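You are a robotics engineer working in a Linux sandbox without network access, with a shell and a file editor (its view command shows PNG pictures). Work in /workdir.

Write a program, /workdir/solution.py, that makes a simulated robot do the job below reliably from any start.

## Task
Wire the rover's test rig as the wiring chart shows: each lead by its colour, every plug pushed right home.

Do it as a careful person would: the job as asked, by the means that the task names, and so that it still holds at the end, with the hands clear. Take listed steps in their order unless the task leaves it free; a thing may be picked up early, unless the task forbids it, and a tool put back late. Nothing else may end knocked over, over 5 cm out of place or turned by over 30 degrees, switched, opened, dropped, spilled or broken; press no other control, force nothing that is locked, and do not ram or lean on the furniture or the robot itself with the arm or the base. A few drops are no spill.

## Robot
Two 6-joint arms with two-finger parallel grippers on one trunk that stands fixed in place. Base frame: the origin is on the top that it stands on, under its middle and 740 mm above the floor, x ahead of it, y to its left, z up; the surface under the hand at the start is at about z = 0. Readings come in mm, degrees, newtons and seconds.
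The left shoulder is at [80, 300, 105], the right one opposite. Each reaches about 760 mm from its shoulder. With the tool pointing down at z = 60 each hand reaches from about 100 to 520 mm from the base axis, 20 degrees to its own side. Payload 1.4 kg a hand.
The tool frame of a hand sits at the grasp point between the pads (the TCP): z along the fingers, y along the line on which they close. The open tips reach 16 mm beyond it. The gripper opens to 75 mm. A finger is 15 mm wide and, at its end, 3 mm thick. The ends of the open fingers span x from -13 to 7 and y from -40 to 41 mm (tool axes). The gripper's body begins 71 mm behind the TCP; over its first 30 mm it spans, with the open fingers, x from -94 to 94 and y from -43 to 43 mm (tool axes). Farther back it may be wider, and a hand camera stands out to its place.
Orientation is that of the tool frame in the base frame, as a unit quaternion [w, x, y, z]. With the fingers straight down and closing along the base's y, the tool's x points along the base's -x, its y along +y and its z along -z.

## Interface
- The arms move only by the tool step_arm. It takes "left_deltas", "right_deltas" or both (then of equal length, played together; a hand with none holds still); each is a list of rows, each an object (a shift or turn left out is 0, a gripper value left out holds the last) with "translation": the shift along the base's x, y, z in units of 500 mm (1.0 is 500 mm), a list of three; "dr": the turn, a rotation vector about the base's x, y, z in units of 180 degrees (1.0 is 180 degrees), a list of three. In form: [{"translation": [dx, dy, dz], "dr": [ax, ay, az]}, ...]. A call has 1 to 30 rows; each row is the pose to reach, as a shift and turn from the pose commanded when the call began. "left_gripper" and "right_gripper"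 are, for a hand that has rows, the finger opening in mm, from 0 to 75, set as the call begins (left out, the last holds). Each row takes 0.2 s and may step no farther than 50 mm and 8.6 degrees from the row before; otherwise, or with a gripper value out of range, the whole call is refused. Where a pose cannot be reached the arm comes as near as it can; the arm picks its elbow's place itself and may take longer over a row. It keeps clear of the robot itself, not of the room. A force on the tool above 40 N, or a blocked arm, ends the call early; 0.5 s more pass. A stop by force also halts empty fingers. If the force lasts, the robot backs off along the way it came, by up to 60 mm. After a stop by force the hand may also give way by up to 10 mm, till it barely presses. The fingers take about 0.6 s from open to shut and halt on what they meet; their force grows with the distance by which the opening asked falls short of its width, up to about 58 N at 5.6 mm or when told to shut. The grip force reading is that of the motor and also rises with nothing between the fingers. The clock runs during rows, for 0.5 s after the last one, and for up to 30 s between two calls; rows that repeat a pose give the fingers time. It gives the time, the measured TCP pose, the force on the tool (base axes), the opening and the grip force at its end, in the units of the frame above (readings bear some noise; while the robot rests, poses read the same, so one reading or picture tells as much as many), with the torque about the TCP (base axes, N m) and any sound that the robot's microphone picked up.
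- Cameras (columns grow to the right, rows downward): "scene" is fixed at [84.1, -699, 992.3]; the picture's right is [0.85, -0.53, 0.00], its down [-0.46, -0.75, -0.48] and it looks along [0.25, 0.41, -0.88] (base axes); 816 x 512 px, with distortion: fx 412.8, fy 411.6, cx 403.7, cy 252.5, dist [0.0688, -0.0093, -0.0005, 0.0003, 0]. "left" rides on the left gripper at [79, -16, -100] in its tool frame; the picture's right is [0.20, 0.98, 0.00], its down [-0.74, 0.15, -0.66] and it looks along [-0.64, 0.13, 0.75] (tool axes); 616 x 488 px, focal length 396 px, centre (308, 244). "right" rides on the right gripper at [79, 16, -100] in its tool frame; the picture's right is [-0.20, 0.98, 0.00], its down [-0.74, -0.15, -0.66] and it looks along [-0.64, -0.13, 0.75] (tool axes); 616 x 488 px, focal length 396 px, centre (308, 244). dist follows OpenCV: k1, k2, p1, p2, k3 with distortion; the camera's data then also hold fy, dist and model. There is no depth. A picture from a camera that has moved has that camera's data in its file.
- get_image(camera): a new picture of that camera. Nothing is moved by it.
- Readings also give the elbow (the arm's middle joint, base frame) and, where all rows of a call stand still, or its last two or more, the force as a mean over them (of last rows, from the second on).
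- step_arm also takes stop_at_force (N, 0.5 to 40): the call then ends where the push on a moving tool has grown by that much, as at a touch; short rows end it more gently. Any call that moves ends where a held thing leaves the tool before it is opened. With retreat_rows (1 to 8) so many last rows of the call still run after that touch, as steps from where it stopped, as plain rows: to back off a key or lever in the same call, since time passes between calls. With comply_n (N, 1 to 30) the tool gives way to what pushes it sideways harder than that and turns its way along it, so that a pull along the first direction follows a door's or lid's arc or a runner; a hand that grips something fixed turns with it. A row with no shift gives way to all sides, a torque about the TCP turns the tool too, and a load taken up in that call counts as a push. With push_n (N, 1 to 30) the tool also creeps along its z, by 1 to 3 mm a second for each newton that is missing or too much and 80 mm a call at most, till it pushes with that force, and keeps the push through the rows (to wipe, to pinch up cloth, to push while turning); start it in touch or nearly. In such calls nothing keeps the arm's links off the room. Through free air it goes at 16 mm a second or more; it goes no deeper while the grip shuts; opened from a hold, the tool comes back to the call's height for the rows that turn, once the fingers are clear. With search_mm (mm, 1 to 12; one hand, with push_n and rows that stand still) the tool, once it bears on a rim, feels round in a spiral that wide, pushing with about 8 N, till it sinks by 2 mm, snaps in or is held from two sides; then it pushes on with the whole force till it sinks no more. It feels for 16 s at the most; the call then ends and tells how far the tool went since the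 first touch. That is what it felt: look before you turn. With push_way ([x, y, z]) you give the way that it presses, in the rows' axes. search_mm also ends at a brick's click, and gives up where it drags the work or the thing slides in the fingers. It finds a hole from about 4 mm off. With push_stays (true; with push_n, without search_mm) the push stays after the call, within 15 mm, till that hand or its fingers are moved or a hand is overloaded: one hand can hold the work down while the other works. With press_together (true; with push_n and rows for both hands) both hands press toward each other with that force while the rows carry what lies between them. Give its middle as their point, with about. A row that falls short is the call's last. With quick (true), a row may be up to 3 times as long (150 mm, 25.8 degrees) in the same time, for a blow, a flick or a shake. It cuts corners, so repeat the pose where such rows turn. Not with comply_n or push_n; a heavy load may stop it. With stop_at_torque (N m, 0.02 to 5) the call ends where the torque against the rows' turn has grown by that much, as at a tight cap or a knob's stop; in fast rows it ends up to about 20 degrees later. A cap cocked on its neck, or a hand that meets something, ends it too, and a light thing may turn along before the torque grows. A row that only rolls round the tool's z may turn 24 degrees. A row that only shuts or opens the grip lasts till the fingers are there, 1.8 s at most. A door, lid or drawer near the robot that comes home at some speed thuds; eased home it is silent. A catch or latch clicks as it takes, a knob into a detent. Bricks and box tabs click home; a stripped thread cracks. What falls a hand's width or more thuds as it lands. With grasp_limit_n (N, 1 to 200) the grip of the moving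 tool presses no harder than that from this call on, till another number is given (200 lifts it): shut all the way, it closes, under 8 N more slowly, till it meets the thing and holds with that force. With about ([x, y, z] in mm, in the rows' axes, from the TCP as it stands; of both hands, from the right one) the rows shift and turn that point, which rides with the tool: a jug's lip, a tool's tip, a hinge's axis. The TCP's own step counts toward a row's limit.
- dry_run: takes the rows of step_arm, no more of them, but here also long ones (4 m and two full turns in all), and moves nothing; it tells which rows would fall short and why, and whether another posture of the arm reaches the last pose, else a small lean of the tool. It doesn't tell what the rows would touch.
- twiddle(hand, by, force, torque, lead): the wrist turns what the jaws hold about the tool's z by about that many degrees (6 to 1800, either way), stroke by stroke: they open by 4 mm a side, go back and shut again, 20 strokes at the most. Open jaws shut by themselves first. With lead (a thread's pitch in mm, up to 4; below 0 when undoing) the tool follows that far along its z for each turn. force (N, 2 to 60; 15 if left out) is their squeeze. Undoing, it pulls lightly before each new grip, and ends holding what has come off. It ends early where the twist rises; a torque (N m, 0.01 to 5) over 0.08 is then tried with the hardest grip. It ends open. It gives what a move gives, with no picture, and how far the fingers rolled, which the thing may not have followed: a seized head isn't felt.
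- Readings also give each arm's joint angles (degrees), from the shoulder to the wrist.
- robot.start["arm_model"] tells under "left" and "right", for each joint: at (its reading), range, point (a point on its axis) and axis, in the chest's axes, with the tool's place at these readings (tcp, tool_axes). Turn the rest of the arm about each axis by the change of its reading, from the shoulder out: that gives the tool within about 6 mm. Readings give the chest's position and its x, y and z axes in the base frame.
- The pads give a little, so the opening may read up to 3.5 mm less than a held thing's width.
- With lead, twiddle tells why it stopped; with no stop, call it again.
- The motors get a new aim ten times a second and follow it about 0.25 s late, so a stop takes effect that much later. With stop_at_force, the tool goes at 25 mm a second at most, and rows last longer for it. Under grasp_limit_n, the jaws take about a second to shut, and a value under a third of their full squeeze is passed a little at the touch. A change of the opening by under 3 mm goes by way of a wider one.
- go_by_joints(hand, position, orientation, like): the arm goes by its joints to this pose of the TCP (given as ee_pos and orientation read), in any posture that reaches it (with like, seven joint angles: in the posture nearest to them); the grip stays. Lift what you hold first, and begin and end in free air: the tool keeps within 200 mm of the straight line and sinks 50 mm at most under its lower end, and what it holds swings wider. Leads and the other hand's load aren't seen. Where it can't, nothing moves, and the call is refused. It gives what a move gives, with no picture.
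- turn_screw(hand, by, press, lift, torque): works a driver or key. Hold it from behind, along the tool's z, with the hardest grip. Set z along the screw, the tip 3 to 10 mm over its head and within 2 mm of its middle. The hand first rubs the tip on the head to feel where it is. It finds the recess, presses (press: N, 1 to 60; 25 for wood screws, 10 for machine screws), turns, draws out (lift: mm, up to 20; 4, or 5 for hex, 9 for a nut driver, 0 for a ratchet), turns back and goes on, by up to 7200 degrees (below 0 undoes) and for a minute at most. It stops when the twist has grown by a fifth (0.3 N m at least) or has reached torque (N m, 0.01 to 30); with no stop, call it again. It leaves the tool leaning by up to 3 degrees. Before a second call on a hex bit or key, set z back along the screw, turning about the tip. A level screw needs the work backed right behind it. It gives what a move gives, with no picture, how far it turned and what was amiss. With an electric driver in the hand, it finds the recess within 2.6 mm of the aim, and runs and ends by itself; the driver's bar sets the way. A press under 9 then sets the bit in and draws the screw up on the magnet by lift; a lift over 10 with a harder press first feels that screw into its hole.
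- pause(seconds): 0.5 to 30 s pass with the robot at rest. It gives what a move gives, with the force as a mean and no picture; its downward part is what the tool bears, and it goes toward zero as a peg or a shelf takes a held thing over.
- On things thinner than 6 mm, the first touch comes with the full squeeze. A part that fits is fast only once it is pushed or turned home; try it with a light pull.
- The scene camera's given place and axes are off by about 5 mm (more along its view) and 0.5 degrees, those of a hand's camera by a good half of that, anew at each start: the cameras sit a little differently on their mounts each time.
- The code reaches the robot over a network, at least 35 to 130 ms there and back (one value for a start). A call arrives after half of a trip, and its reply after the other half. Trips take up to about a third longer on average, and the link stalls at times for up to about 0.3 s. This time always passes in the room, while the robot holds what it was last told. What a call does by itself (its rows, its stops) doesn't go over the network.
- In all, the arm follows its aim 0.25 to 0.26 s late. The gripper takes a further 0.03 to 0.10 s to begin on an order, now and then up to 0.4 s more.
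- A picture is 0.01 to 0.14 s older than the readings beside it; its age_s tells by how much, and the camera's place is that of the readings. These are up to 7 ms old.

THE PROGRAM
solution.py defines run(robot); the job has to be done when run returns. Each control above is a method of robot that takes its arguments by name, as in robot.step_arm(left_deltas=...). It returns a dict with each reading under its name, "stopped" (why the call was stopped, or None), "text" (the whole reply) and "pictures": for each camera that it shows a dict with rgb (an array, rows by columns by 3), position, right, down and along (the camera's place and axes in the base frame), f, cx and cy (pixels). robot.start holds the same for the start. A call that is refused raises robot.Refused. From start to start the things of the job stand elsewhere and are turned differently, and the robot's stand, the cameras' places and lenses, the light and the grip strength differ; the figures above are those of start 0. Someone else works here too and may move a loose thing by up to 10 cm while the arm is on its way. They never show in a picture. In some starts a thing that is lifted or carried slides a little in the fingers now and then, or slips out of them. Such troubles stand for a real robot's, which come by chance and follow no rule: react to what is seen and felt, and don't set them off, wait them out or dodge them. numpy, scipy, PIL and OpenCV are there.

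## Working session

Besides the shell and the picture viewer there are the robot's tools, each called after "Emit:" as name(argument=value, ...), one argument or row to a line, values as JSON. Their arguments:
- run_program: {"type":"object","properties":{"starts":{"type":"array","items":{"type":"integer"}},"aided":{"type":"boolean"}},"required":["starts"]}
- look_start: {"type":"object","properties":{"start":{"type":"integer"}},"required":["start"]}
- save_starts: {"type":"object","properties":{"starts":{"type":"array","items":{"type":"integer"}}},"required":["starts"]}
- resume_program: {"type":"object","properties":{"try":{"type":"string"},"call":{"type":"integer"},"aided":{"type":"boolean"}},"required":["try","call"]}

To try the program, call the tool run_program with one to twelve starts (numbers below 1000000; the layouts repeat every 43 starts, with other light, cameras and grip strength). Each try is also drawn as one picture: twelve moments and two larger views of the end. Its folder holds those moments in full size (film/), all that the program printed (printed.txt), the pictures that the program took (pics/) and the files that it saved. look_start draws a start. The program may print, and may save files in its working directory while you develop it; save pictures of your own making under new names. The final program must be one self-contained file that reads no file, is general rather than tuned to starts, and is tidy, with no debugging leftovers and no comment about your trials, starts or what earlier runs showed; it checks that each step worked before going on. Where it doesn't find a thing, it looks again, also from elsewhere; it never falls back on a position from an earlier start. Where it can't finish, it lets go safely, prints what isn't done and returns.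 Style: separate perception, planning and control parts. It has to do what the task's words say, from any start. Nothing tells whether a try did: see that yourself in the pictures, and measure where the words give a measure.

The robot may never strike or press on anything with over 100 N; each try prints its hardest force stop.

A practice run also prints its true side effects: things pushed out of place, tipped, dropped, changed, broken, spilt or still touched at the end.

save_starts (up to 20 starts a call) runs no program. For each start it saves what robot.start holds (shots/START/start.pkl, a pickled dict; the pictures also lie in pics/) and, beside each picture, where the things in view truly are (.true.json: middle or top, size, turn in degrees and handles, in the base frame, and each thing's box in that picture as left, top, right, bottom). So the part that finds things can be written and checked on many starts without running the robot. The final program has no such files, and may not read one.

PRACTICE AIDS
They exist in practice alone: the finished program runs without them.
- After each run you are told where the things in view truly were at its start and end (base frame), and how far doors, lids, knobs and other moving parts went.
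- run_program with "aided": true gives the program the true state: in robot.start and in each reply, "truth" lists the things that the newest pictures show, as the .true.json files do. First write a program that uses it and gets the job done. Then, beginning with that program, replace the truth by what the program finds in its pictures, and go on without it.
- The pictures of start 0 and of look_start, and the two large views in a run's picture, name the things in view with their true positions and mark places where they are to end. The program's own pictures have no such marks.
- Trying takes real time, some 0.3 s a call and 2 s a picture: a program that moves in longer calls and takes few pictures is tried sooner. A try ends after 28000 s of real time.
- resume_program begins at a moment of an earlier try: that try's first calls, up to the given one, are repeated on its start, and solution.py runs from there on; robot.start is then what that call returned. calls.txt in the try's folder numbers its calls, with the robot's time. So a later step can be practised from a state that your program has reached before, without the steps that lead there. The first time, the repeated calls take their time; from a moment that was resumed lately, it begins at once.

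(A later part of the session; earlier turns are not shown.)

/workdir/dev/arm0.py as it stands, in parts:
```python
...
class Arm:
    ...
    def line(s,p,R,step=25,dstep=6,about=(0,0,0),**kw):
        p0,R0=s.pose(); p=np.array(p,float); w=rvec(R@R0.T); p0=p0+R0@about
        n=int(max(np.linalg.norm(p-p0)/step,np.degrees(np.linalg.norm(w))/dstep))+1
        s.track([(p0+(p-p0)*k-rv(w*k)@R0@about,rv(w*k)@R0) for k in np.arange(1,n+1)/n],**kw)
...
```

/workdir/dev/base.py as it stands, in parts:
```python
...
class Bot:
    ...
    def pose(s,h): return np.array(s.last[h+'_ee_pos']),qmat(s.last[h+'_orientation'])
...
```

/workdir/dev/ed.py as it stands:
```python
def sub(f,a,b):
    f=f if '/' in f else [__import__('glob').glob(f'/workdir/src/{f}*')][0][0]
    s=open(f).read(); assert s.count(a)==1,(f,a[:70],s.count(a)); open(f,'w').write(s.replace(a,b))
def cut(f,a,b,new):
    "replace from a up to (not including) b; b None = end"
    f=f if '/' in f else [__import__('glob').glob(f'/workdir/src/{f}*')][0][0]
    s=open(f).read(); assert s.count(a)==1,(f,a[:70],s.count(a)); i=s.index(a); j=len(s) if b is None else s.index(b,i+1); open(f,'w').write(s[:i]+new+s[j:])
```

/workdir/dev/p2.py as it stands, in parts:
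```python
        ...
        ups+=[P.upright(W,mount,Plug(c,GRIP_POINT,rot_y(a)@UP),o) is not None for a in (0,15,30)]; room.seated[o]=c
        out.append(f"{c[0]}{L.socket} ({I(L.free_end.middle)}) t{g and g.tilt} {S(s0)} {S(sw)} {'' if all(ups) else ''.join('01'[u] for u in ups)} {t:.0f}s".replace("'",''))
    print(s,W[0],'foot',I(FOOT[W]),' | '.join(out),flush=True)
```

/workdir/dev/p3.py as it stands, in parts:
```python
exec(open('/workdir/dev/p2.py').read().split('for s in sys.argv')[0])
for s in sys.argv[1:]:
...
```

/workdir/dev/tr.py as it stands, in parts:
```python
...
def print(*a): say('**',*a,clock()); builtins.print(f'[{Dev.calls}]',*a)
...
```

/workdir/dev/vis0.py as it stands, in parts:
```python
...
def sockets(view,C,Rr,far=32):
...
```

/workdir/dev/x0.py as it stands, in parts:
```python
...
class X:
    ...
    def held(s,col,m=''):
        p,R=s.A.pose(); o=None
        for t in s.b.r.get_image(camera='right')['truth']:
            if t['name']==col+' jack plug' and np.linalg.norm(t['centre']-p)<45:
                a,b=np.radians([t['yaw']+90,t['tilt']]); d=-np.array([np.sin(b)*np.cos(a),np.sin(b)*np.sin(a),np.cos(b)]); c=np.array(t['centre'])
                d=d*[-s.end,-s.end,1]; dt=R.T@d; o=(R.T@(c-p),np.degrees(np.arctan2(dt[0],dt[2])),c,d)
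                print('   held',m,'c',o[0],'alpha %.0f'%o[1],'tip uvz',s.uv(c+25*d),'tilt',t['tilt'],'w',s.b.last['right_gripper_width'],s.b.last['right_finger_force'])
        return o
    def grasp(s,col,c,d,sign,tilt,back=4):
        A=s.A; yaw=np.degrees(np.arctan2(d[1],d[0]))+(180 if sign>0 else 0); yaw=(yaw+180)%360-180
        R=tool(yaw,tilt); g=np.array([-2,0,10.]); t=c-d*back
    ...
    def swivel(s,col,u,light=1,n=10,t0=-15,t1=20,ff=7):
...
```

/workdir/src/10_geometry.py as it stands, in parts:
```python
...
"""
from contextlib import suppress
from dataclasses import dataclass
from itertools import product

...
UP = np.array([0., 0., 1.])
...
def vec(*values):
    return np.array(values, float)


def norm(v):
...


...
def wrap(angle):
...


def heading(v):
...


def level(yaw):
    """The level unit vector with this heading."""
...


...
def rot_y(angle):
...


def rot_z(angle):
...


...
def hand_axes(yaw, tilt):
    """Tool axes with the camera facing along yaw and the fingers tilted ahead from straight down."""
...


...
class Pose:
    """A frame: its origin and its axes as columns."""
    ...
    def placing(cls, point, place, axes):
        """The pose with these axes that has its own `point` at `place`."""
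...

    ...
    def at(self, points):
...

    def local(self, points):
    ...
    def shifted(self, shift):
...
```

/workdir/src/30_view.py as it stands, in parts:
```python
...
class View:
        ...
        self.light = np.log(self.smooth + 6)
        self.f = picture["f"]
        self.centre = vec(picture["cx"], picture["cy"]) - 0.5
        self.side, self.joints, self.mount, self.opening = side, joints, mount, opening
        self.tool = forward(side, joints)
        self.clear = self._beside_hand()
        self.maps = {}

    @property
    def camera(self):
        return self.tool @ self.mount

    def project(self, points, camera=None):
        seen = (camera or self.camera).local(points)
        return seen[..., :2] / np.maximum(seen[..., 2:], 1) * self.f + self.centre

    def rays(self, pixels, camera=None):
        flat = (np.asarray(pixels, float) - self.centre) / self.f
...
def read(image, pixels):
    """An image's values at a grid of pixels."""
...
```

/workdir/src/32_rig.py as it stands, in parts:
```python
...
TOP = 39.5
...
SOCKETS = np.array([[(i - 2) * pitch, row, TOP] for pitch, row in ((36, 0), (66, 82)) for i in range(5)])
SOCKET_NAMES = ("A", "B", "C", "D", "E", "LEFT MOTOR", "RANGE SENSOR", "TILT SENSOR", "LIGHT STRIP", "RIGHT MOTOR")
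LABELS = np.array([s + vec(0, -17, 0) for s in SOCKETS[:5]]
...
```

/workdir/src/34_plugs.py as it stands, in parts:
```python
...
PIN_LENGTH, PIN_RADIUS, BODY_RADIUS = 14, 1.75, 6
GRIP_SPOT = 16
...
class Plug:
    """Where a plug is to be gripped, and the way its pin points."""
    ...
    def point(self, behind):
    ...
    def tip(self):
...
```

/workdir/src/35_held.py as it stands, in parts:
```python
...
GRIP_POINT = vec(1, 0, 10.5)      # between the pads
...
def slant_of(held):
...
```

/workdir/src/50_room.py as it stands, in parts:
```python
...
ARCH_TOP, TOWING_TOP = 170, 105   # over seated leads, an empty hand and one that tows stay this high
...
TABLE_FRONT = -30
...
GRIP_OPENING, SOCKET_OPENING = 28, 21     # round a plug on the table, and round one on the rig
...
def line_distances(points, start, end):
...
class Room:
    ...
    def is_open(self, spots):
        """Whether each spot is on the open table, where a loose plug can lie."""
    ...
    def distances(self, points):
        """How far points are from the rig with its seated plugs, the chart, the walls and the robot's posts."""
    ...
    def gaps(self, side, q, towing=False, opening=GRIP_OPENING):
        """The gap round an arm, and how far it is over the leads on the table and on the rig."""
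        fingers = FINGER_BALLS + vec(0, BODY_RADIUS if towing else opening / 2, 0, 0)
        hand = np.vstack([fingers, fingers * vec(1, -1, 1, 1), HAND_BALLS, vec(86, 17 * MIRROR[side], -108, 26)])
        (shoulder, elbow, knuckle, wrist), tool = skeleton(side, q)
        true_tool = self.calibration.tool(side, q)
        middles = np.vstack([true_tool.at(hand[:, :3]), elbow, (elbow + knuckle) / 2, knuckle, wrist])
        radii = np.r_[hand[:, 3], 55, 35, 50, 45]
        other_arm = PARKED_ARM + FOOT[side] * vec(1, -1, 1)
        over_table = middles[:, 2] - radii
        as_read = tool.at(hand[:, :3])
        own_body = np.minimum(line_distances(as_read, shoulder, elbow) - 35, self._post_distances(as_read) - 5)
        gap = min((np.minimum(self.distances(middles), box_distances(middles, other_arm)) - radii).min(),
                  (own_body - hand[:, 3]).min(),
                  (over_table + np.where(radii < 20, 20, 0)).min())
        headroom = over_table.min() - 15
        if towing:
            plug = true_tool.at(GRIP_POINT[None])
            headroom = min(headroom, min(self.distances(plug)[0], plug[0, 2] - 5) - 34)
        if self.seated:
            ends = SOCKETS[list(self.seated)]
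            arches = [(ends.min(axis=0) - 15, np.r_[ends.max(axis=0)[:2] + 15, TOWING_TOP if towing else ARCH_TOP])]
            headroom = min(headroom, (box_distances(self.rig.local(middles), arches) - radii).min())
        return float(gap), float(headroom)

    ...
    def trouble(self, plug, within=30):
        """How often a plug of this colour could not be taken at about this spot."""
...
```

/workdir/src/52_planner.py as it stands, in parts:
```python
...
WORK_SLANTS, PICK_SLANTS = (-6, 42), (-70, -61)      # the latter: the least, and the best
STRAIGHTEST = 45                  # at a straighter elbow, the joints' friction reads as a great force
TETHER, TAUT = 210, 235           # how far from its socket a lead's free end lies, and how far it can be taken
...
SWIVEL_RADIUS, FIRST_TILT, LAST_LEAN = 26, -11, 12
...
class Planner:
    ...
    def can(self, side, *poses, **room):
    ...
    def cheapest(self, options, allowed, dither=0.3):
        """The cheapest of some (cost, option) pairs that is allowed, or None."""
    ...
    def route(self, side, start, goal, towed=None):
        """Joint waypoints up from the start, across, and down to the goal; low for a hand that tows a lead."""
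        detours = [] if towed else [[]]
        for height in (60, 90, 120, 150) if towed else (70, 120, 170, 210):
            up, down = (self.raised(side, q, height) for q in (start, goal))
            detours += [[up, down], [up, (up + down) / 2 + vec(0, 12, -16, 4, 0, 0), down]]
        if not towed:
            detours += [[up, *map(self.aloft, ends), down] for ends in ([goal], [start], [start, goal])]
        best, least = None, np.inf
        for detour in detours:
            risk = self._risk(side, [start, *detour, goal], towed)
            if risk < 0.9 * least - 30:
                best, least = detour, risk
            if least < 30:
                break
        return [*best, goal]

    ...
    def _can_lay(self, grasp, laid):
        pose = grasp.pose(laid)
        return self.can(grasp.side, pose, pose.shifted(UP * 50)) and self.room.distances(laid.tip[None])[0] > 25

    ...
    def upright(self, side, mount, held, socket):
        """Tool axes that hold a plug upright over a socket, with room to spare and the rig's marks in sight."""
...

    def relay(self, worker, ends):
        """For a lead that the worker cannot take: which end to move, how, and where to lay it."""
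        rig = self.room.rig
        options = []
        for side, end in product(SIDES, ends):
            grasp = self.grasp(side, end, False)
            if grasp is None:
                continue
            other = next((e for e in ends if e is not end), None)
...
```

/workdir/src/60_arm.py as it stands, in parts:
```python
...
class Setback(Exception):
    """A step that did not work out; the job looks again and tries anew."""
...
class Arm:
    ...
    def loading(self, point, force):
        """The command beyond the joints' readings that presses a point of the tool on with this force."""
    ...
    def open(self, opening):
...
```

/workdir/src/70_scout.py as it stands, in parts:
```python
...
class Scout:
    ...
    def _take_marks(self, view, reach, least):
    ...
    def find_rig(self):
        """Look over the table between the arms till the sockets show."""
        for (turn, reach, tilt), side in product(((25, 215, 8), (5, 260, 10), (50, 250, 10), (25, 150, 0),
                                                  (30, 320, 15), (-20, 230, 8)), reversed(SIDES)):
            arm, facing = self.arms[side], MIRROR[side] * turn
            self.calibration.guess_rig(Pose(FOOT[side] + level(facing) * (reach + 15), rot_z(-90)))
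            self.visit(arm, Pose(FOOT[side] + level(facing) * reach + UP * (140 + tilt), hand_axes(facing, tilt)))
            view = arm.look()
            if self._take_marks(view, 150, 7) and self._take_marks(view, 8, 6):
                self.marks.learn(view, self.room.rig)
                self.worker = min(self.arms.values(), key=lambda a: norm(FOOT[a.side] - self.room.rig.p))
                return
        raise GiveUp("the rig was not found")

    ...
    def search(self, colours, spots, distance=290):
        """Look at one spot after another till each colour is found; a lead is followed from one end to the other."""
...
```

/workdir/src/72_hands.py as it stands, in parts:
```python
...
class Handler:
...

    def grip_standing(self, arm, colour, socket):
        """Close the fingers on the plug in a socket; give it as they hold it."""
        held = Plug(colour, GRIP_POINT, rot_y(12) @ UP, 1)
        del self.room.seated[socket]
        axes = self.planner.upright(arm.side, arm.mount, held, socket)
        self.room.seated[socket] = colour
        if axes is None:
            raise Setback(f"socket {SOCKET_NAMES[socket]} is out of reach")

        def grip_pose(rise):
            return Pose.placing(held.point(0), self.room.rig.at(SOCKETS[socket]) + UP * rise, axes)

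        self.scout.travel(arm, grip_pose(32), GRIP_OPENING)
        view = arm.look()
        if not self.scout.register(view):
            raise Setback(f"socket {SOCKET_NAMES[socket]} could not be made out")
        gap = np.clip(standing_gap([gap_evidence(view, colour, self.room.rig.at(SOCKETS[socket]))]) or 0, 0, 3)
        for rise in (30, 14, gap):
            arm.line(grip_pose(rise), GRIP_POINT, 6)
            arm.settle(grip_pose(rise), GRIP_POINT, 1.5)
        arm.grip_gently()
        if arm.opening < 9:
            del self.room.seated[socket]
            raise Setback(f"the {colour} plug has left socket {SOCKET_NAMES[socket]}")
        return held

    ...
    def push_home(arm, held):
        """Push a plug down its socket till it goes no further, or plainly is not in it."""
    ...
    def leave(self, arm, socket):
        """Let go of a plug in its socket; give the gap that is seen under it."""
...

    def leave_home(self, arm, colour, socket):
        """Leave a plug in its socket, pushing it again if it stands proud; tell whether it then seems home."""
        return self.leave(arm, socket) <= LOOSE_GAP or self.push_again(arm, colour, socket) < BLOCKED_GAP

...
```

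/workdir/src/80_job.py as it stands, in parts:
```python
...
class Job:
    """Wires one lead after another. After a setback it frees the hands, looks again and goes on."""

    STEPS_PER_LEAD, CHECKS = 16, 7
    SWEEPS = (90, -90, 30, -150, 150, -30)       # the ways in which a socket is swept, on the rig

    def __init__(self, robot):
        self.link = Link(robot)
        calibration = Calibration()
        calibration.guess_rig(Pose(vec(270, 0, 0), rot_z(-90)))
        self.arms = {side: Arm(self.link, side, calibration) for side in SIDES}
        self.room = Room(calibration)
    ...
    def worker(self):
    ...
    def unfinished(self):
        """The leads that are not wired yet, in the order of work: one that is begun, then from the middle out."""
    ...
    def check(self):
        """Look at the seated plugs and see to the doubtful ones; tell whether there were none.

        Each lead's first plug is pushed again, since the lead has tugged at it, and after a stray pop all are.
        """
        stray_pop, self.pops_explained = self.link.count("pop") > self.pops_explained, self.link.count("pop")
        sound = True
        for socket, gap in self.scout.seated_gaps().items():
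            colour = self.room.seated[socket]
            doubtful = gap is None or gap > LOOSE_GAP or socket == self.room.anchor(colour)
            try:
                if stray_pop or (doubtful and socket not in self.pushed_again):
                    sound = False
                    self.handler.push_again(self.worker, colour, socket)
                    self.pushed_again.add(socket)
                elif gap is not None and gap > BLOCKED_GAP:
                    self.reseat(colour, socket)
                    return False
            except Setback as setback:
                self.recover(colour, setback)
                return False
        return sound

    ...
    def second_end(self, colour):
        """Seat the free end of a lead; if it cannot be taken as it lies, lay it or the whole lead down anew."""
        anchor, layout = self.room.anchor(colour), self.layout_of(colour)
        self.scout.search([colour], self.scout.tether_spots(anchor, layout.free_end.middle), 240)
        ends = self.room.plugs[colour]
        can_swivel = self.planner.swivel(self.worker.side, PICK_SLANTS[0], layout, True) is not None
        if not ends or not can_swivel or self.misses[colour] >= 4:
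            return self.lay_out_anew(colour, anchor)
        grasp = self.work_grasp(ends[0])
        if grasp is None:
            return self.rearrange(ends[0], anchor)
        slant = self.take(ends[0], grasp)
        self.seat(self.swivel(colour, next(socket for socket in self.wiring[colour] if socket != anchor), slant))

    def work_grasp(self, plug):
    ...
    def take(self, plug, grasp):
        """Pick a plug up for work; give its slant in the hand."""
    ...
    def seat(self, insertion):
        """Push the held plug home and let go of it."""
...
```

```bash
cd /workdir; diff old/src043/52_planner.py src/52_planner.py | head -120; diff <(sed -n '/def swivel/,$p' old/src043/72_hands.py) <(sed -n '/def swivel/,$p' src/72_hands.py); grep -h "sits False" runs/043_*/log.txt; echo; grep -h "sits False" runs/044_*/log.txt
```

```text
7c7
< WORK_SLANTS, PICK_SLANTS = (-4, 42), (-70, -61)      # the latter: the least, and the best
---
> WORK_SLANTS, PICK_SLANTS = (-6, 42), (-70, -61)      # the latter: the least, and the best
9c9,11
< TETHER, TAUT = 190, 235           # how far from its socket a lead's free end lies, and how far it can be taken
---
> TETHER, TAUT = 210, 235           # how far from its socket a lead's free end lies, and how far it can be taken
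> SWIVEL_TETHER = 200               # how far from there it can be stood upright
> HANG_HEIGHT, UPRIGHT_HANG_HEIGHT = 335, 255     # of a hand from which a lead just hangs clear of the table
11c13
< SWIVEL_RADIUS, LAST_LEAN = 26, 20
---
> SWIVEL_RADIUS, FIRST_TILT, LAST_LEAN = 26, -11, 12
41c43
<         first_lean = np.clip(-10 - self.slant, LAST_LEAN + 5, 50)
---
>         first_lean = max(FIRST_TILT - self.slant, LAST_LEAN + 10)
52c54
<     """How a lead is laid out: the socket that is filled first, and where the other end is to lie."""
---
>     """How a lead is laid out: the socket that is filled first, how the other end is to lie, and where it lands."""
54a57
>     landing: np.ndarray
128,132c131,134
<     def hanging(self, side, end):
<         """The joints at which a held lead hangs just beyond where its other end is to lie, or None."""
<         beyond = end.point(-70) * vec(1, 1, 0)
<         spots = [beyond + unit(FOOT[side] - beyond) * nearer for nearer in (0, 35, 70, 105)]
<         tries = (self.joints(side, Pose(spot + 335 * UP, hand_axes(heading(spot - FOOT[side]), tilt)), 10)
---
>     def hanging(self, side, landing, height=HANG_HEIGHT):
>         """The joints at which a held lead hangs over a spot, or as near it as the arm reaches; else None."""
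>         spots = [landing + unit(FOOT[side] - landing) * nearer for nearer in (0, 35, 70, 105)]
>         tries = (self.joints(side, Pose(spot + height * UP, hand_axes(heading(spot - FOOT[side]), tilt)), 10)
150c152
<         best_tilt = PICK_SLANTS[1] + 90 - plug.dip
---
>         best_tilt = PICK_SLANTS[1] + 90 - 0.6 * plug.dip
167,168c169,170
<     def swivel(self, side, slant, spot, socket):
<         """Where a plug that is held at this slant is best swivelled: near a spot, and not far from a socket."""
---
>     def swivel(self, side, slant, layout, tethered):
>         """Where a plug that is held at this slant is best swivelled: near where its lead lies, and near its socket."""
174c176
<             faces += [(vec(way * PLATE_HALF, v, 0), 90 + 90 * way) for v in (-20, 10)]
---
>             faces += [(vec(way * PLATE_HALF, v, 0), 90 + 90 * way) for v in (-20, 10, 35)]
176,180c178,184
<         for (corner, facing), turn, tilt in product(faces, (0, -15, 15, -28, 28), (34, 38, 29)):
<             swivel = Swivel(rig.at(corner), heading(rig.R[:, 0]) + facing + turn, slant, tilt)
<             stretch = max(0, norm(corner - SOCKETS[socket]) - 110)
<             cost = norm(swivel.corner - spot) / 120 + stretch / 25 + (turn / 16) ** 2 + abs(34 - tilt) / 8
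<             options.append((cost, swivel))
---
>         for (corner, facing), turn, tilt in product(faces, (0, -15, 15, -28, 28), (30, 34, 26, 21)):
>             least = PICK_SLANTS[1 if corner[2] else 0]      # over the plate, the fingers cannot begin any lower
>             swivel = Swivel(rig.at(corner), heading(rig.R[:, 0]) + facing + turn, max(slant, least), tilt)
>             span = norm((corner - SOCKETS[layout.socket])[:2])
>             cost = (norm(swivel.corner - layout.free_end.middle) / 120 + max(0, span - 110) / 25
>                     + (turn / 16) ** 2 + abs(31 - tilt) / 8)
>             options += [(cost, swivel)] if span < SWIVEL_TETHER or not tethered else []
184c188
<             return self.can(side, poses[0].shifted(UP * 40), poses[0], poses[-4], poses[-1],
---
>             return self.can(side, poses[-1], poses[0], poses[-7], poses[0].shifted(UP * 40),
191c195
<             return self.hanging(side, layout.free_end) is not None
---
>             return self.hanging(side, layout.landing) is not None
194,200c198,199
<             end = layout.free_end
<             if not possible(layout) or not self._graspable(side, end):
<                 return False
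<             swivel = self.swivel(side, PICK_SLANTS[1], end.middle, layout.socket)
<             back = unit((end.middle - swivel.corner) * vec(1, 1, 0)) if swivel else ORIGIN
<             return swivel is not None and (norm(end.middle - swivel.corner) < TAUT or self._graspable(
<                 side, Plug(colour, swivel.corner * vec(1, 1, 0) + back * TAUT + UP * BODY_RADIUS, back)))
---
>             return (possible(layout) and self._graspable(side, layout.free_end)
>                     and self.swivel(side, PICK_SLANTS[0], layout, True) is not None)
205c204,207
<         """The layouts with their costs. Beside the rig there is more room than before it."""
---
>         """The layouts with their costs. Beside the rig there is more room than before it.
> 
>         As the held plug is taken to the rig's front, the other one is drawn that way and turns.
>         """
210,211c212,213
<             anchor = rig.at(SOCKETS[socket] * vec(1, 1, 0))
<             end = Plug(colour, anchor + level(yaw) * TETHER + UP * BODY_RADIUS, level(yaw))
---
>             anchor, drift = rig.at(SOCKETS[socket] * vec(1, 1, 0)), 12 * level(yaw) @ rig.R[:, 0]
>             end = Plug(colour, anchor + level(yaw - drift) * TETHER + UP * BODY_RADIUS, level(yaw + 1.5 * drift))
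213a216
>             from_feet = min(norm(end.middle - foot) for foot in FOOT.values())
216,217c219,221
<                     + np.clip((PLATE_HALF + 60 - abs(u)) / 20, 0, 3.5) + abs(v - 40) / 100 + 2 * room.trouble(end, 70))
<             options += [(cost, Layout(socket, end))] if gap > 10 else []
---
>                     + np.clip((PLATE_HALF + 70 - abs(u)) / 20, 0, 3.5) + abs(v - 10) / 100
>                     + max(0, 240 - from_feet) / 25 + 2 * room.trouble(end, 70))
>             options += [(cost, Layout(socket, end, anchor + level(yaw) * (TAUT + 40)))] if gap > 10 else []
221c225
<         """For a seated lead whose free end the worker cannot take: how to pick that up, and where to lay it."""
---
>         """For a seated lead whose free end the worker cannot take: how to pick that up, and the new layout."""
228,229c232,235
<             options += [(cost, (grasp, laid))] if 30 < norm(laid.middle - end.middle) < 1.5 * TETHER else []
<         return self.cheapest(options, lambda option: self._can_lay(*option) and self._graspable(worker, option[1]))
---
>             if 30 < norm(laid.middle - end.middle) < 1.5 * TETHER:
>                 options.append((cost, (grasp, Layout(socket, laid, layout.landing))))
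>         return self.cheapest(options, lambda option: (
>             self._can_lay(option[0], option[1].free_end) and self._graspable(worker, option[1].free_end)))
4c4
<         plan = self.planner.swivel(arm.side, slant, layout.free_end.middle, layout.socket)
---
>         plan = self.planner.swivel(arm.side, slant, layout, layout.socket in self.room.seated)
14a15,25
>         with suppress(Setback):
>             self._circle(arm, poses, ahead)
>         arm.grip_firmly()
>         self.check_grip(arm, colour)
>         arm.line(arm.pose.shifted(-ahead * 6))
>         self.lift(arm, 85)
>         self.check_grip(arm, colour)
> 
>     @staticmethod
>     def _circle(arm, poses, ahead):
>         """Go through the poses of a swivel, pushing ahead just hard enough to keep up with them."""
23,26d33
<         arm.grip_firmly()
<         arm.line(arm.pose.shifted(-ahead * 6))
<         self.lift(arm, 85)
<         self.check_grip(arm, colour)
[998]    sits False slant -5.6 s 10.6 x 7.2 y 0.3 sc 0.81
[83]    sits False slant -7.5 s 6.2 x 6.9 y 0.4 sc 0.64
[447]    sits False slant -7.3 s 3.0 x 9.1 y 0.7 sc 0.34
[995]    sits False slant 48.4 s 14.8 x 15.6 y -0.2 sc 0.40
[373]    sits False slant -5.9 s 8.5 x 8.0 y 0.5 sc 0.82
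[392]    sits False slant -4.4 s 9.6 x 7.8 y 0.4 sc 0.83
[737]    sits False slant -14.8 s 3.0 x 7.9 y 0.7 sc 0.75
[757]    sits False slant -13.8 s 5.3 x 7.6 y 0.4 sc 0.74
[778]    sits False slant -18.6 s 2.0 x 8.3 y 0.7 sc 0.78
[516]    sits False slant -4.9 s 14.6 x 6.3 y -0.3 sc 0.86

[1500]    sits False slant 44.7 s 21.2 x 11.6 y -0.1 sc 0.29
[1519]    sits False slant 50.7 s 5.7 x 10.8 y -1.5 sc 0.28
[1538]    sits False slant 37.8 s 23.0 x 7.3 y 0.2 sc 0.26
[678]    sits False slant -8.0 s 11.4 x 2.4 y -0.6 sc 0.55
[565]    sits False slant 62.1 s 14.4 x 6.3 y -0.1 sc 0.50
[614]    sits False slant 64.7 s 14.1 x 3.7 y 0.4 sc 0.61
```

```bash
cd /workdir; cat > dev/ly2.py <<'E'
import glob,re,numpy as np,sys
NAMES=("A","B","C","D","E","LEFT MOTOR","RANGE SENSOR","TILT SENSOR","LIGHT STRIP","RIGHT MOTOR")
S=np.array([[(i-2)*p,r] for p,r in((36,0),(66,82)) for i in range(5)],float)
hd=lambda v:np.degrees(np.arctan2(v[1],v[0])); wrap=lambda a:(a+180)%360-180; P=lambda s:np.array([float(x) for x in s.split()]); rows=[]
for run in sorted(glob.glob(f'runs/{sys.argv[1]}_*')):
    lay=None
    for l in open(run+'/log.txt'):
        m=re.search(r'\] rig \[.*\] (-?\d+)',l)
        if m: ry=float(m[1])
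        m=re.search(r'> lay_out \w+ L\(([A-Z ]+) end \[(.*?)\] land \[(.*?)\]\) (\d+)',l)
        if m: lay=dict(k=NAMES.index(m[1]),end=P(m[2]),land=P(m[3]),h=int(m[4]),ok=False,face=None)
        m=re.search(r'swivel S\(\[(.*?)\]',l)
        if m and lay: lay['face']=P(m[1])[:2].round().astype(int)
        if 'PUSH True' in l and lay: lay['ok']=True
        if '**' in l: lay=None
        m=re.search(r'search \[(\w+)\[.*?rig\[(.*?)\] y(-?\d+) d(-?\d+)',l)
        if m and lay and lay['ok']:
            a=S[lay['k']]; p=P(m[2]); w=1 if lay['end'][0]>0 else -1
            rows.append((lay['k'],lay['h'],run[10-1:],'land %4.0f plan %4.0f got %4.0f dist %3.0f yaw-dir %4.0f dip %2s'%(*[w*wrap(hd(x-a)-(0 if w>0 else 180)) for x in(lay['land'],lay['end'],p)],np.linalg.norm(p-a),w*wrap(float(m[3])-ry-hd(p-a)),m[4]),'face',lay['face'])); lay=None
for r in sorted(rows,key=lambda r:r[:2]): print(*r)
E
python3 dev/ly2.py 044
```

```text
0 255 start6 land   37 plan   27 got   15 dist 168 yaw-dir   52 dip 55 face None
0 335 start12 land   15 plan    3 got    6 dist 189 yaw-dir   48 dip 16 face [-135  -41]
0 335 start13 land   16 plan    5 got    6 dist 197 yaw-dir   49 dip 30 face [-120  -41]
0 335 start15 land   41 plan   32 got   44 dist 173 yaw-dir   34 dip 13 face [-170   10]
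0 335 start16 land   18 plan    6 got    6 dist 180 yaw-dir   36 dip  5 face [-150  -41]
0 335 start17 land   15 plan    4 got   40 dist 167 yaw-dir   40 dip  5 face [-170   10]
0 335 start19 land   13 plan    2 got    5 dist 190 yaw-dir   44 dip 14 face [-135  -41]
0 335 start22 land    8 plan   -4 got   -1 dist 198 yaw-dir   44 dip 24 face [-135  -41]
0 335 start26 land   13 plan    1 got   27 dist 180 yaw-dir   44 dip  6 face [-170   10]
0 335 start3 land    3 plan   -9 got  -21 dist 137 yaw-dir   53 dip 29 face [-150  -41]
0 335 start37 land   15 plan    4 got   10 dist 215 yaw-dir  -24 dip  1 face [-150  -41]
0 335 start6 land   17 plan    5 got   19 dist 123 yaw-dir   78 dip 28 face [-170  -20]
3 255 start15 land   -1 plan  -13 got  -45 dist 101 yaw-dir -115 dip  6 face None
3 255 start37 land   23 plan   12 got   22 dist 156 yaw-dir   51 dip 14 face None
3 335 start15 land   19 plan    7 got    7 dist 166 yaw-dir   38 dip 24 face [120 -41]
4 335 start13 land   13 plan    2 got   -2 dist 211 yaw-dir   28 dip  3 face [150 -41]
4 335 start15 land   19 plan    7 got   -4 dist 210 yaw-dir   35 dip 18 face [150 -41]
4 335 start17 land   13 plan    2 got   -3 dist 177 yaw-dir   50 dip 20 face [ 72 -28]
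4 335 start22 land   22 plan   11 got    2 dist 186 yaw-dir   27 dip 57 face [170  10]
4 335 start26 land    6 plan   -6 got   -7 dist 185 yaw-dir   56 dip  7 face [ 72 -28]
4 335 start6 land   13 plan    2 got    3 dist 190 yaw-dir   36 dip 10 face [150 -41]
5 335 start12 land   -5 plan  -17 got  -20 dist 219 yaw-dir   33 dip  9 face [-150  -41]
5 335 start13 land  -13 plan  -25 got  -16 dist 216 yaw-dir   27 dip 20 face [-150  -41]
5 335 start15 land    1 plan  -10 got  -38 dist 207 yaw-dir  -14 dip 14 face [-36 -28]
5 335 start16 land   -2 plan  -14 got  -19 dist 196 yaw-dir    2 dip 10 face [-150  -41]
5 335 start17 land   -3 plan  -15 got   -1 dist 204 yaw-dir   34 dip  5 face [-170  -20]
5 335 start19 land  -23 plan  -34 got  -25 dist 157 yaw-dir   27 dip  6 face [-150  -41]
5 335 start22 land  -12 plan  -24 got  -30 dist 216 yaw-dir   36 dip 18 face [-150  -41]
5 335 start26 land  -15 plan  -26 got  -20 dist 209 yaw-dir   34 dip 18 face [-170  -20]
5 335 start3 land  -34 plan  -44 got  -71 dist 166 yaw-dir   49 dip  7 face [-150  -41]
5 335 start37 land  -13 plan  -24 got  -40 dist 234 yaw-dir -143 dip 42 face [-135  -41]
5 335 start6 land   -3 plan  -15 got   -3 dist 206 yaw-dir   38 dip 16 face [-170  -20]
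6 255 start19 land  -17 plan  -28 got  -28 dist 190 yaw-dir   57 dip 13 face None
6 255 start37 land   17 plan    6 got   31 dist 136 yaw-dir   77 dip  8 face None
6 335 start12 land   -5 plan  -17 got  -27 dist 226 yaw-dir   22 dip 17 face [-36 -28]
6 335 start13 land   -4 plan  -15 got  -20 dist 225 yaw-dir   14 dip  5 face [-120  -41]
6 335 start16 land   -2 plan  -14 got  -27 dist 209 yaw-dir   46 dip 20 face [-36 -28]
6 335 start17 land   -4 plan  -15 got  -43 dist 178 yaw-dir   70 dip 10 face [-36 -28]
6 335 start19 land    3 plan   -9 got  -24 dist 233 yaw-dir   21 dip 13 face [-36 -28]
6 335 start22 land   -2 plan  -14 got  -35 dist 208 yaw-dir   50 dip 19 face [-36 -28]
6 335 start26 land   -6 plan  -17 got  -36 dist 174 yaw-dir   68 dip 21 face [-18 -28]
6 335 start3 land   -7 plan  -19 got  -24 dist 194 yaw-dir   54 dip 21 face [-36 -28]
6 335 start37 land   -4 plan  -15 got  -16 dist 204 yaw-dir   35 dip  6 face [-135  -41]
6 335 start37 land   37 plan   28 got   60 dist 391 yaw-dir   37 dip  0 face [-120  -41]
6 335 start6 land   -3 plan  -15 got  -35 dist 180 yaw-dir   63 dip 36 face [-36 -28]
8 255 start22 land  -11 plan  -23 got  -24 dist 147 yaw-dir   70 dip 61 face None
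8 335 start12 land   -5 plan  -17 got  -19 dist 204 yaw-dir   41 dip 17 face [170  10]
8 335 start13 land   -6 plan  -18 got  -24 dist 200 yaw-dir   41 dip 17 face [170  10]
8 335 start15 land   -1 plan  -14 got  -21 dist 187 yaw-dir   43 dip 18 face [ 72 -28]
8 335 start16 land    2 plan  -10 got   31 dist 153 yaw-dir   46 dip  5 face [170  10]
8 335 start17 land   13 plan    2 got  -10 dist 147 yaw-dir   65 dip 26 face [ 72 -28]
8 335 start19 land   17 plan    5 got   -1 dist 182 yaw-dir   40 dip 12 face [170  10]
8 335 start22 land   -8 plan  -19 got  -29 dist 222 yaw-dir  -28 dip 19 face [170  10]
8 335 start26 land   -5 plan  -17 got  -23 dist 210 yaw-dir   33 dip -0 face [ 72 -28]
8 335 start3 land    7 plan   -5 got   22 dist 169 yaw-dir   47 dip  9 face [170  10]
8 335 start37 land   -7 plan  -19 got  -18 dist 211 yaw-dir   30 dip 18 face [120 -41]
8 335 start6 land    3 plan   -9 got  -27 dist 186 yaw-dir   43 dip  9 face [ 72 -28]
9 335 start12 land  -15 plan  -26 got  -28 dist 221 yaw-dir   29 dip 16 face [170  10]
9 335 start16 land   -8 plan  -20 got  -23 dist 211 yaw-dir   35 dip 15 face [170  10]
9 335 start19 land    2 plan  -10 got    3 dist 197 yaw-dir   34 dip  8 face [170  10]
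9 335 start3 land   14 plan    2 got    6 dist 193 yaw-dir   39 dip  8 face [170  10]
```

```bash
cd /workdir; mkdir -p old/src044; cp src/* old/src044/; cat > /tmp/e1.py <<'E'
exec(open('/workdir/dev/ed.py').read())
# swivel as it slipped least
sub('52','SWIVEL_RADIUS, FIRST_TILT, LAST_LEAN = 26, -11, 12','SWIVEL_RADIUS, FIRST_TILT, LAST_LEAN = 26, -11, 20')
sub('52','max(FIRST_TILT - self.slant, LAST_LEAN + 10)','max(FIRST_TILT - self.slant, LAST_LEAN + 6)')
sub('52','(0, -15, 15, -28, 28), (30, 34, 26, 21)):','(0, -15, 15, -28, 28), (35, 31, 39, 27)):')
sub('52','abs(31 - tilt) / 8)','abs(35 - tilt) / 8)')
sub('52','TETHER, TAUT = 210, 235 ','TETHER, TAUT = 200, 235 ')
sub('52','level(yaw + 1.5 * drift))','level(yaw + 2 * drift))')
# twist
sub('52','''        As the held plug is taken to the rig's front, the other one is drawn that way and turns.
''','''        As the held plug is taken to the rig's front, the other one is drawn that way and turns.
        A lead that hangs from a device would end up twisted by a whole turn, so the hub is filled first.
''')
sub('52','''+ max(0, 240 - from_feet) / 25 + 2 * room.trouble(end, 70))''','''+ max(0, 240 - from_feet) / 25 + 2 * room.trouble(end, 70) + 9 * (socket not in HUB))''')
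sub('32','SOCKET_NAMES =','HUB = range(5)\nSOCKET_NAMES =')
sub('52','''    def relay(self, worker, ends):''','''    def twist(self, anchor, lying, socket, axes):
        """How far a lead from the hub is twisted when its free end has gone from where it lay into a socket.

        Turning either plug to the left in its socket takes so much twist out.
        """
        rig = self.room.rig
        chord, lay = (heading(spot - SOCKETS[anchor]) for spot in (SOCKETS[socket], rig.local(lying)))
        return 2 * (chord - 90) + wrap(90 - lay) - wrap(heading(rig.R.T @ axes[:, 1]) - 180)

    def stroke(self, side, held, socket, angle):
        """Tool axes from which a plug can be turned in its socket by the most of an angle, and that much; or None."""
        rig, way = self.room.rig, np.sign(angle)
        turns = way * np.arange(-70, 71, 10)
        axes = [hand_axes(heading(rig.R[:, 1]) + turn, slant_of(held)) for turn in turns]
        free = [self.can(side, *[Pose.placing(held.point(0), rig.at(SOCKETS[socket]) + UP * rise, R)
                                 for rise in (0, 32)], gap=1, opening=SOCKET_OPENING) for R in axes]
        options = [(abs(abs(angle) - 10 * (last - first)) + abs(turns[first] + turns[last]) / 8,
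                    (axes[first], turns[last] - turns[first]))
                   for first, last in combinations(range(len(turns)), 2) if all(free[first:last + 1])]
        return self.cheapest(options, lambda option: abs(option[1]) > 20)

    def relay(self, worker, ends):''')
sub('10','from itertools import product','from itertools import combinations, product')
# towing over the arches
sub('52','for height in (60, 90, 120, 150) if towed else','for height in (60, 90, 120, 155, 190) if towed else')
sub('50','''            headroom = min(headroom, min(self.distances(plug)[0], plug[0, 2] - 5) - 34)''',
'''            headroom = min(headroom, min(self.distances(plug)[0], plug[0, 2] - 5, self._arch_distance(plug)) - 34)''')
sub('50','''    @staticmethod
    def _post_distances(points):''','''    def _arch_distance(self, point):
        """How far a point is from the walls that the wired leads stand in."""
        ends = self.rig.at(SOCKETS)
        aside = min((line_distances(point * vec(1, 1, 0) + UP * TOP, ends[a], ends[b])[0]
                     for a, b in combinations(self.seated, 2) if self.seated[a] == self.seated[b]), default=np.inf)
        return np.hypot(aside, max(point[0, 2] - ARCH_TOP + 20, 0))

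    @staticmethod
    def _post_distances(points):''')
# relay spots
sub('52','''        return self.can(grasp.side, pose, pose.shifted(UP * 50)) and self.room.distances(laid.tip[None])[0] > 25''',
'''        ends = laid.point([-PIN_LENGTH, 50])
        return (self.room.is_open(ends).all() and ends[:, 0].min() > TABLE_FRONT + 70
                and self.room.distances(ends[:1])[0] > 25 and self.can(grasp.side, pose, pose.shifted(UP * 50)))''')
E
python3 /tmp/e1.py; sed -i "s/^WIRING=.*/WIRING=dict(yellow=(0,7),green=(3,6),white=(2,8),red=(1,5),blue=(4,9))/" dev/p2.py; python3 - <<'E'
s=open('/workdir/dev/p2.py').read()
s=s.replace("""        out.append(f"{c[0]}{L.socket} (""","""        T=P.twist(L.socket,L.free_end.middle,o,hand_axes(yaw+90,10)); del room.seated[L.socket]; k=P.stroke(W,Plug(c,GRIP_POINT,rot_y(12)@UP),L.socket,T) if abs(T)>50 else None; room.seated[L.socket]=c
        out.append(f"{c[0]}{L.socket} T{T:.0f}/{k and k[1]} (""").replace(" {S(s0)} {S(sw)} "," {'' if s0 and sw else 'NOSW'}").replace(" {t:.0f}s","")
open('/workdir/dev/p2.py','w').write(s)
E
python3 -c "
import pickle;print(sorted(pickle.load(open('/workdir/dev/rigs.pkl','rb'))))"; (OMP_NUM_THREADS=1 timeout 500 python3 dev/p2.py 0 2 3 4 5 7 37 12 13 > /tmp/a.txt 2>&1 &  OMP_NUM_THREADS=1 timeout 500 python3 dev/p2.py 1 6 8 15 17 26 16 19 22 > /tmp/b.txt 2>&1; wait); cat /tmp/a.txt /tmp/b.txt
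```

```text
[0, 2, 3, 4, 5, 7, 8, 9, 10, 11, 12, 13, 14, 16, 18, 19, 20, 21, 22, 23, 24, 25, 27, 28, 30, 31, 32, 33, 34, 35, 37, 39, 40, 41, 42]
0 r foot 39,-224 y0 T-154/-140.0 (-262,63) t28  | g3 T193/140.0 (236,-3) t28  | w2 T-190/-110.0 (-184,-77) t28  | r1 T6/None (-236,-10) t28  | b4 T8/None (269,34) t28 
2 r foot 146,-186 y0 T-174/-130.0 (-272,-6) t28  | g3 T184/140.0 (234,30) t28  | w2 T-199/-110.0 (-171,-104) t28  | r1 T7/None (-236,-6) t28  | b4 T9/None (270,30) t28 
3 r foot 216,-165 y0 T-173/-120.0 (-272,-3) t28  | g3 T185/130.0 (234,27) t28  | w2 T-198/-110.0 (-173,-101) t28  | r1 T19/None (-233,34) t28  | b4 T-1/None (262,63) t28 
4 r foot 36,-205 y0 T-162/-140.0 (-268,38) t28  | g3 T186/140.0 (235,23) t28  | w2 T-188/-110.0 (-188,-68) t28  | r1 T9/None (-236,1) t28  | b4 T11/None (271,23) t28 
5 r foot 32,-245 y0 T-157/-140.0 (-265,52) t28  | g3 T190/140.0 (236,8) t28  | w2 T-193/-110.0 (-180,-87) t28  | r1 T13/None (-235,16) t28  | b4 T15/None (272,8) t28 
7 r foot 25,-198 y0 T-163/-140.0 (-269,34) t28  | g3 T185/140.0 (234,27) t28  | w2 T-189/-110.0 (-187,-71) t28  | r1 T8/None (-236,-3) t28  | b4 T20/None (272,-10) t28 
37 r foot 10,-207 y0 T-147/-140.0 (-253,85) t28  | g3 T189/140.0 (236,12) t28  | w8 T-331/-140.0 (257,24) t28  | r1 T12/None (-236,12) t28  | b4 T14/None (272,12) t28 
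12 r foot 133,-207 y0 T-160/-140.0 (-267,45) t28  | g3 T188/140.0 (235,16) t28  | w2 T-204/-110.0 (-160,-120) t28  | r1 T11/None (-236,8) t28  | b4 T13/None (271,16) t28 
13 r foot 38,-235 y0 T-160/-140.0 (-267,45) t28  | g3 T188/140.0 (235,16) t28  | w2 T-195/-110.0 (-177,-92) t28  | r1 T11/None (-236,8) t28  | b4 T2/None (265,52) t28 
Traceback (most recent call last):
  File "/workdir/dev/p2.py", line 8, in <module>
    x,y,yaw=RIGS[abs(int(s))]
            ~~~~^^^^^^^^^^^^^
KeyError: 1
```

```bash
cd /workdir; cat > /tmp/e2.py <<'E'
exec(open('/workdir/dev/ed.py').read())
cut('52','    def twist(self, anchor, lying, socket, axes):','    def stroke(','''    def twist(self, anchor, lying, socket, axes):
        """How far a lead is twisted when a hand has taken its free end from where it lay into a socket.

        Turning either plug to the left in its socket takes so much twist out.
        """
        rig = self.room.rig
        chord, lay = (heading(spot - SOCKETS[anchor]) for spot in (SOCKETS[socket], rig.local(lying)))
        if anchor not in HUB and abs(lay) > 90:
            chord += 360
        return 2 * (chord - 90) + wrap(90 - lay) - wrap(heading(rig.R.T @ axes[:, 1]) - 180)

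''')
sub('52','def stroke(self, side, held, socket, angle):','def stroke(self, side, socket, angle):')
sub('52','np.arange(-70, 71, 10)','np.arange(-60, 61, 10)')
sub('52','''        axes = [hand_axes(heading(rig.R[:, 1]) + turn, slant_of(held)) for turn in turns]
        free = [self.can(side, *[Pose.placing(held.point(0), rig.at(SOCKETS[socket]) + UP * rise, R)
                                 for rise in (0, 32)], gap=1, opening=SOCKET_OPENING) for R in axes]''',
'''        axes = [hand_axes(heading(rig.R[:, 1]) + turn, STANDING_SLANT) for turn in turns]
        free = [self.can(side, *[Pose.placing(GRIP_POINT, rig.at(SOCKETS[socket]) + UP * (GRIP_SPOT + rise), R)
                                 for rise in (0, 32)], gap=1, opening=SOCKET_OPENING) for R in axes]''')
sub('52','STRAIGHTEST = 45 ','STANDING_SLANT = 12               # at which a plug in a socket is gripped\nSTRAIGHTEST = 45 ')
cut('72','    def grip_standing(self, arm, colour, socket):','        def grip_pose(rise):','''    def grip_standing(self, arm, colour, socket, axes=None):
        """Close the fingers on the plug in a socket; give it as they hold it."""
        held = Plug(colour, GRIP_POINT, rot_y(STANDING_SLANT) @ UP, 1)
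        if axes is None:
            with self.room.without(socket):
                axes = self.planner.upright(arm.side, arm.mount, held, socket)
        if axes is None:
            raise Setback(f"socket {SOCKET_NAMES[socket]} is out of reach")

''')
sub('50','''    @property
    def side_wall(self):''','''    @contextmanager
    def without(self, socket):
        """The room as it is for a hand that is to grip the plug in a socket."""
        seated, self.seated = self.seated, {other: held for other, held in self.seated.items() if other != socket}
        try:
            yield
        finally:
            self.seated = seated

    @property
    def side_wall(self):''')
sub('10','from contextlib import suppress','from contextlib import contextmanager, suppress')
sub('52','''        free = [self.can(side, *[Pose.placing(GRIP_POINT, rig.at(SOCKETS[socket]) + UP * (GRIP_SPOT + rise), R)
                                 for rise in (0, 32)], gap=1, opening=SOCKET_OPENING) for R in axes]''',
'''        with self.room.without(socket):
            free = [self.can(side, *[Pose.placing(GRIP_POINT, rig.at(SOCKETS[socket]) + UP * (GRIP_SPOT + rise), R)
                                     for rise in (0, 32)], gap=1, opening=SOCKET_OPENING) for R in axes]''')
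sub('72','''    def leave_home(self''','''    def turn(self, arm, colour, socket, axes, angle):
        """Turn a seated plug in its socket, and push it again; give the gap that is then seen under it."""
        held = self.grip_standing(arm, colour, socket, axes)
        start, hole = arm.pose, self.room.rig.at(SOCKETS[socket])
        spindle = start.local(hole)
        for part in np.linspace(0, angle, 2 + int(abs(angle) / 35))[1:]:
            arm.line(Pose.placing(spindle, hole, rot_z(part) @ start.R), spindle, load=arm.loading(spindle, -2 * UP))
        self.push_home(arm, held)
        return self.leave(arm, socket)

    def leave_home(self''')
sub('70','if self._take_marks(view, 150, 7) and self._take_marks(view, 8, 6):','if all(self._take_marks(view, within, 6) for within in (150, 35, 8)):')
sub('80','''        slant = self.take(ends[0], grasp)
        self.seat(self.swivel(colour, next(socket for socket in self.wiring[colour] if socket != anchor), slant))
''','''        socket, lying = next(socket for socket in self.wiring[colour] if socket != anchor), ends[0].middle
        slant = self.take(ends[0], grasp)
        self.seat(self.swivel(colour, socket, slant))
        self.untwist(colour, self.planner.twist(anchor, lying, socket, self.worker.pose.R))
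        if anchor not in self.pushed_again:
            self.push_again(colour, anchor)

    def untwist(self, colour, twist):
        """Turn a wired lead's plug in the hub till the lead stands up: a twisted one falls over the free sockets."""
        socket = self.wiring[colour][0]
        while abs(twist) > self.HARMLESS_TWIST and self.unfinished():
            stroke = self.planner.stroke(self.worker.side, socket, twist)
            if stroke is None:
                return
            self.handler.turn(self.worker, colour, socket, *stroke)
            self.pushed_again.add(socket)
            twist -= stroke[1]

    def push_again(self, colour, socket):
        self.handler.push_again(self.worker, colour, socket)
        self.pushed_again.add(socket)
''')
sub('80','''                    self.handler.push_again(self.worker, colour, socket)
                    self.pushed_again.add(socket)
                elif''','''                    self.push_again(colour, socket)
                elif''')
sub('80','STEPS_PER_LEAD, CHECKS = 16, 7','STEPS_PER_LEAD, CHECKS = 16, 10\n    HARMLESS_TWIST = 45')
E
python3 /tmp/e2.py; sed -i 's/del room.seated\[L.socket\]; k=P.stroke(W,Plug(c,GRIP_POINT,rot_y(12)@UP),L.socket,T) if abs(T)>50 else None; room.seated\[L.socket\]=c/k=P.stroke(W,ss[0],T) if abs(T)>45 else None/' dev/p2.py
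python3 - <<'E'
import pickle,re
R=pickle.load(open('/workdir/dev/rigs.pkl','rb'))
for s in (6,15,17,26):
    l=[l for l in open(f'/workdir/runs/044_start{s}/log.txt') if '] rig [' in l][0]; a=l.split('rig [')[1]; p=[float(x) for x in a.split(']')[0].split()]; R[s]=(p[0],p[1],float(a.split(']')[1].split()[0]))
pickle.dump(R,open('/workdir/dev/rigs.pkl','wb')); print({k:tuple(round(x) for x in v) for k,v in sorted(R.items())})
E
(OMP_NUM_THREADS=1 timeout 500 python3 dev/p2.py 9 10 11 14 18 20 21 23 24 25 > /tmp/a.txt 2>&1 &  OMP_NUM_THREADS=1 timeout 500 python3 dev/p2.py 6 8 15 17 26 -37 -3 16 19 22 > /tmp/b.txt 2>&1; wait); cat /tmp/a.txt /tmp/b.txt
```

```text
{0: (259, -191, -71), 2: (269, -189, -100), 3: (257, -113, -99), 4: (253, -222, -78), 5: (300, -242, -84), 6: (261, 157, -84), 7: (249, -237, -79), 8: (242, 199, -78), 9: (275, -166, -110), 10: (261, -189, -88), 11: (245, -191, -80), 12: (279, -190, -96), 13: (279, -207, -76), 14: (256, -194, -95), 15: (239, 170, -70), 16: (266, -193, -102), 17: (236, 190, -86), 18: (287, -193, -89), 19: (258, -157, -107), 20: (312, -187, -88), 21: (204, -152, -74), 22: (309, -171, -93), 23: (306, -207, -89), 24: (280, -201, -85), 25: (261, -237, -83), 26: (266, 175, -96), 27: (305, -179, -82), 28: (268, 227, -101), 30: (284, -221, -93), 31: (265, -177, -92), 32: (264, -197, -84), 33: (254, -202, -88), 34: (233, -171, -90), 35: (283, -167, -105), 37: (244, -203, -65), 39: (296, -206, -79), 40: (276, -226, -85), 41: (272, -186, -85), 42: (259, -249, -80)}
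9 r foot 199,-156 y0 T-174/-110.0 (-272,-6) t28  | g3 T173/120.0 (224,67) t28  | w2 T-199/-100.0 (-171,-104) t28  | r1 T7/None (-236,-6) t28  | b4 T-2/None (260,67) t28 
10 r foot 104,-205 y0 T-162/-120.0 (-268,38) t28  | g3 T186/120.0 (235,23) t28  | w2 T-197/-100.0 (-174,-98) t28  | r1 T9/None (-236,1) t28  | b4 T11/None (271,23) t28 
11 r foot 75,-201 y0 T-164/-120.0 (-270,30) t28  | g3 T184/120.0 (234,30) t28  | w2 T-199/-100.0 (-171,-104) t28  | r1 T7/None (-236,-6) t28  | b4 T19/None (272,-6) t28 
14 r foot 123,-186 y0 T-158/-120.0 (-266,49) t28  | g3 T178/120.0 (230,49) t28  | w2 T-194/-100.0 (-179,-90) t28  | r1 T12/None (-236,12) t28  | b4 T14/None (272,12) t28 
18 r foot 103,-229 y0 T-163/-120.0 (-269,34) t28  | g3 T185/120.0 (234,27) t28  | w2 T-198/-100.0 (-173,-101) t28  | r1 T8/None (-236,-3) t28  | b4 T10/None (270,27) t28 
20 r foot 104,-256 y0 T-162/-120.0 (-268,38) t28  | g3 T196/120.0 (236,-14) t28  | w2 T-197/-100.0 (-174,-98) t28  | r1 T9/None (-236,1) t28  | b4 T11/None (271,23) t28 
21 r foot 103,-180 y0 T-146/-120.0 (-251,89) t28  | g3 T179/120.0 (231,45) t28  | w8 T-330/-100.0 (256,20) t28  | r1 T35/None (-215,89) t28  | b4 T15/None (272,8) t28 
23 r foot 89,-248 y0 T-163/-120.0 (-269,34) t28  | g3 T185/120.0 (234,27) t28  | w2 T-207/-100.0 (-154,-127) t28  | r1 T19/None (-233,34) t28  | b4 T10/None (270,27) t28 
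24 r foot 79,-228 y0 T-158/-120.0 (-266,49) t28  | g3 T189/120.0 (236,12) t28  | w2 T-194/-100.0 (-179,-90) t28  | r1 T12/None (-236,12) t28  | b4 T3/None (266,49) t28 
25 r foot 38,-208 y0 T-156/-120.0 (-264,56) t28  | g3 T191/120.0 (236,5) t28  | w2 T-192/-100.0 (-182,-84) t28  | r1 T15/None (-235,19) t28  | b4 T16/None (272,5) t28 
6 l foot -163,-185 y0 T-157/-120.0 (-265,52) t28  | g3 T190/120.0 (236,8) t28  | w2 T40/None (177,-92) t28  | r1 T226/80.0 (124,-120) t28  | b4 T15/None (272,8) t28 
8 l foot -137,-157 y0 T-151/-60.0 (-258,74) t28  | g3 T186/120.0 (235,23) t28  | w2 T45/40.0 (167,-109) t28  | r1 T231/70.0 (112,-134) t28  | b4 T11/None (271,23) t28 
15 l foot -183,-124 y0 T-130/-80.0 (-220,135) t28  | g3 T194/110.0 (236,-6) t28  | w2 T44/None (171,-104) t28  | r1 T220/80.0 (135,-104) t28  | b4 T19/None (272,-6) t28 
17 l foot -122,-168 y0 T-160/-60.0 (-267,45) t28  | g3 T188/120.0 (235,16) t28  | w2 T38/None (180,-87) t28  | r1 T224/80.0 (128,-115) t28  | b4 T13/None (271,16) t28 
26 l foot -103,-218 y0 T-160/-120.0 (-267,45) t28  | g3 T188/120.0 (235,16) t28  | w2 T38/None (180,-87) t28  | r1 T11/None (-236,8) t28  | b4 T13/None (271,16) t28 
-37 l foot -10,-207 y0 T-169/-120.0 (-272,12) t28  | g3 T189/120.0 (236,12) t28  | w8 T-331/-100.0 (257,24) t28  | r1 T12/None (-236,12) t28  | b4 T-8/None (253,85) t28 
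-3 l foot -216,-165 y0 T-154/-120.0 (-262,63) t28  | g3 T193/110.0 (236,-3) t28  | w2 T43/None (173,-101) t28  | r1 T219/80.0 (137,-101) t28  | b4 T8/None (269,34) t28 
16 r foot 148,-179 y0 T-166/-120.0 (-271,23) t28  | g3 T182/120.0 (232,38) t28  | w2 T-210/-100.0 (-148,-134) t28  | r1 T16/None (-235,23) t28  | b4 T7/None (268,38) t28 
19 r foot 194,-147 y0 T-171/-110.0 (-272,5) t28  | g3 T-25/None (-122,-122) t28  | w2 T-196/-100.0 (-176,-95) t28  | r1 T10/None (-236,5) t28  | b4 T-10/None (250,92) t28 
22 r foot 142,-242 y0 T-156/-120.0 (-264,56) t28  | g3 T191/120.0 (236,5) t28  | w2 T-192/-100.0 (-182,-84) t28  | r1 T4/None (-235,-17) t28  | b4 T16/None (272,5) t28 
```

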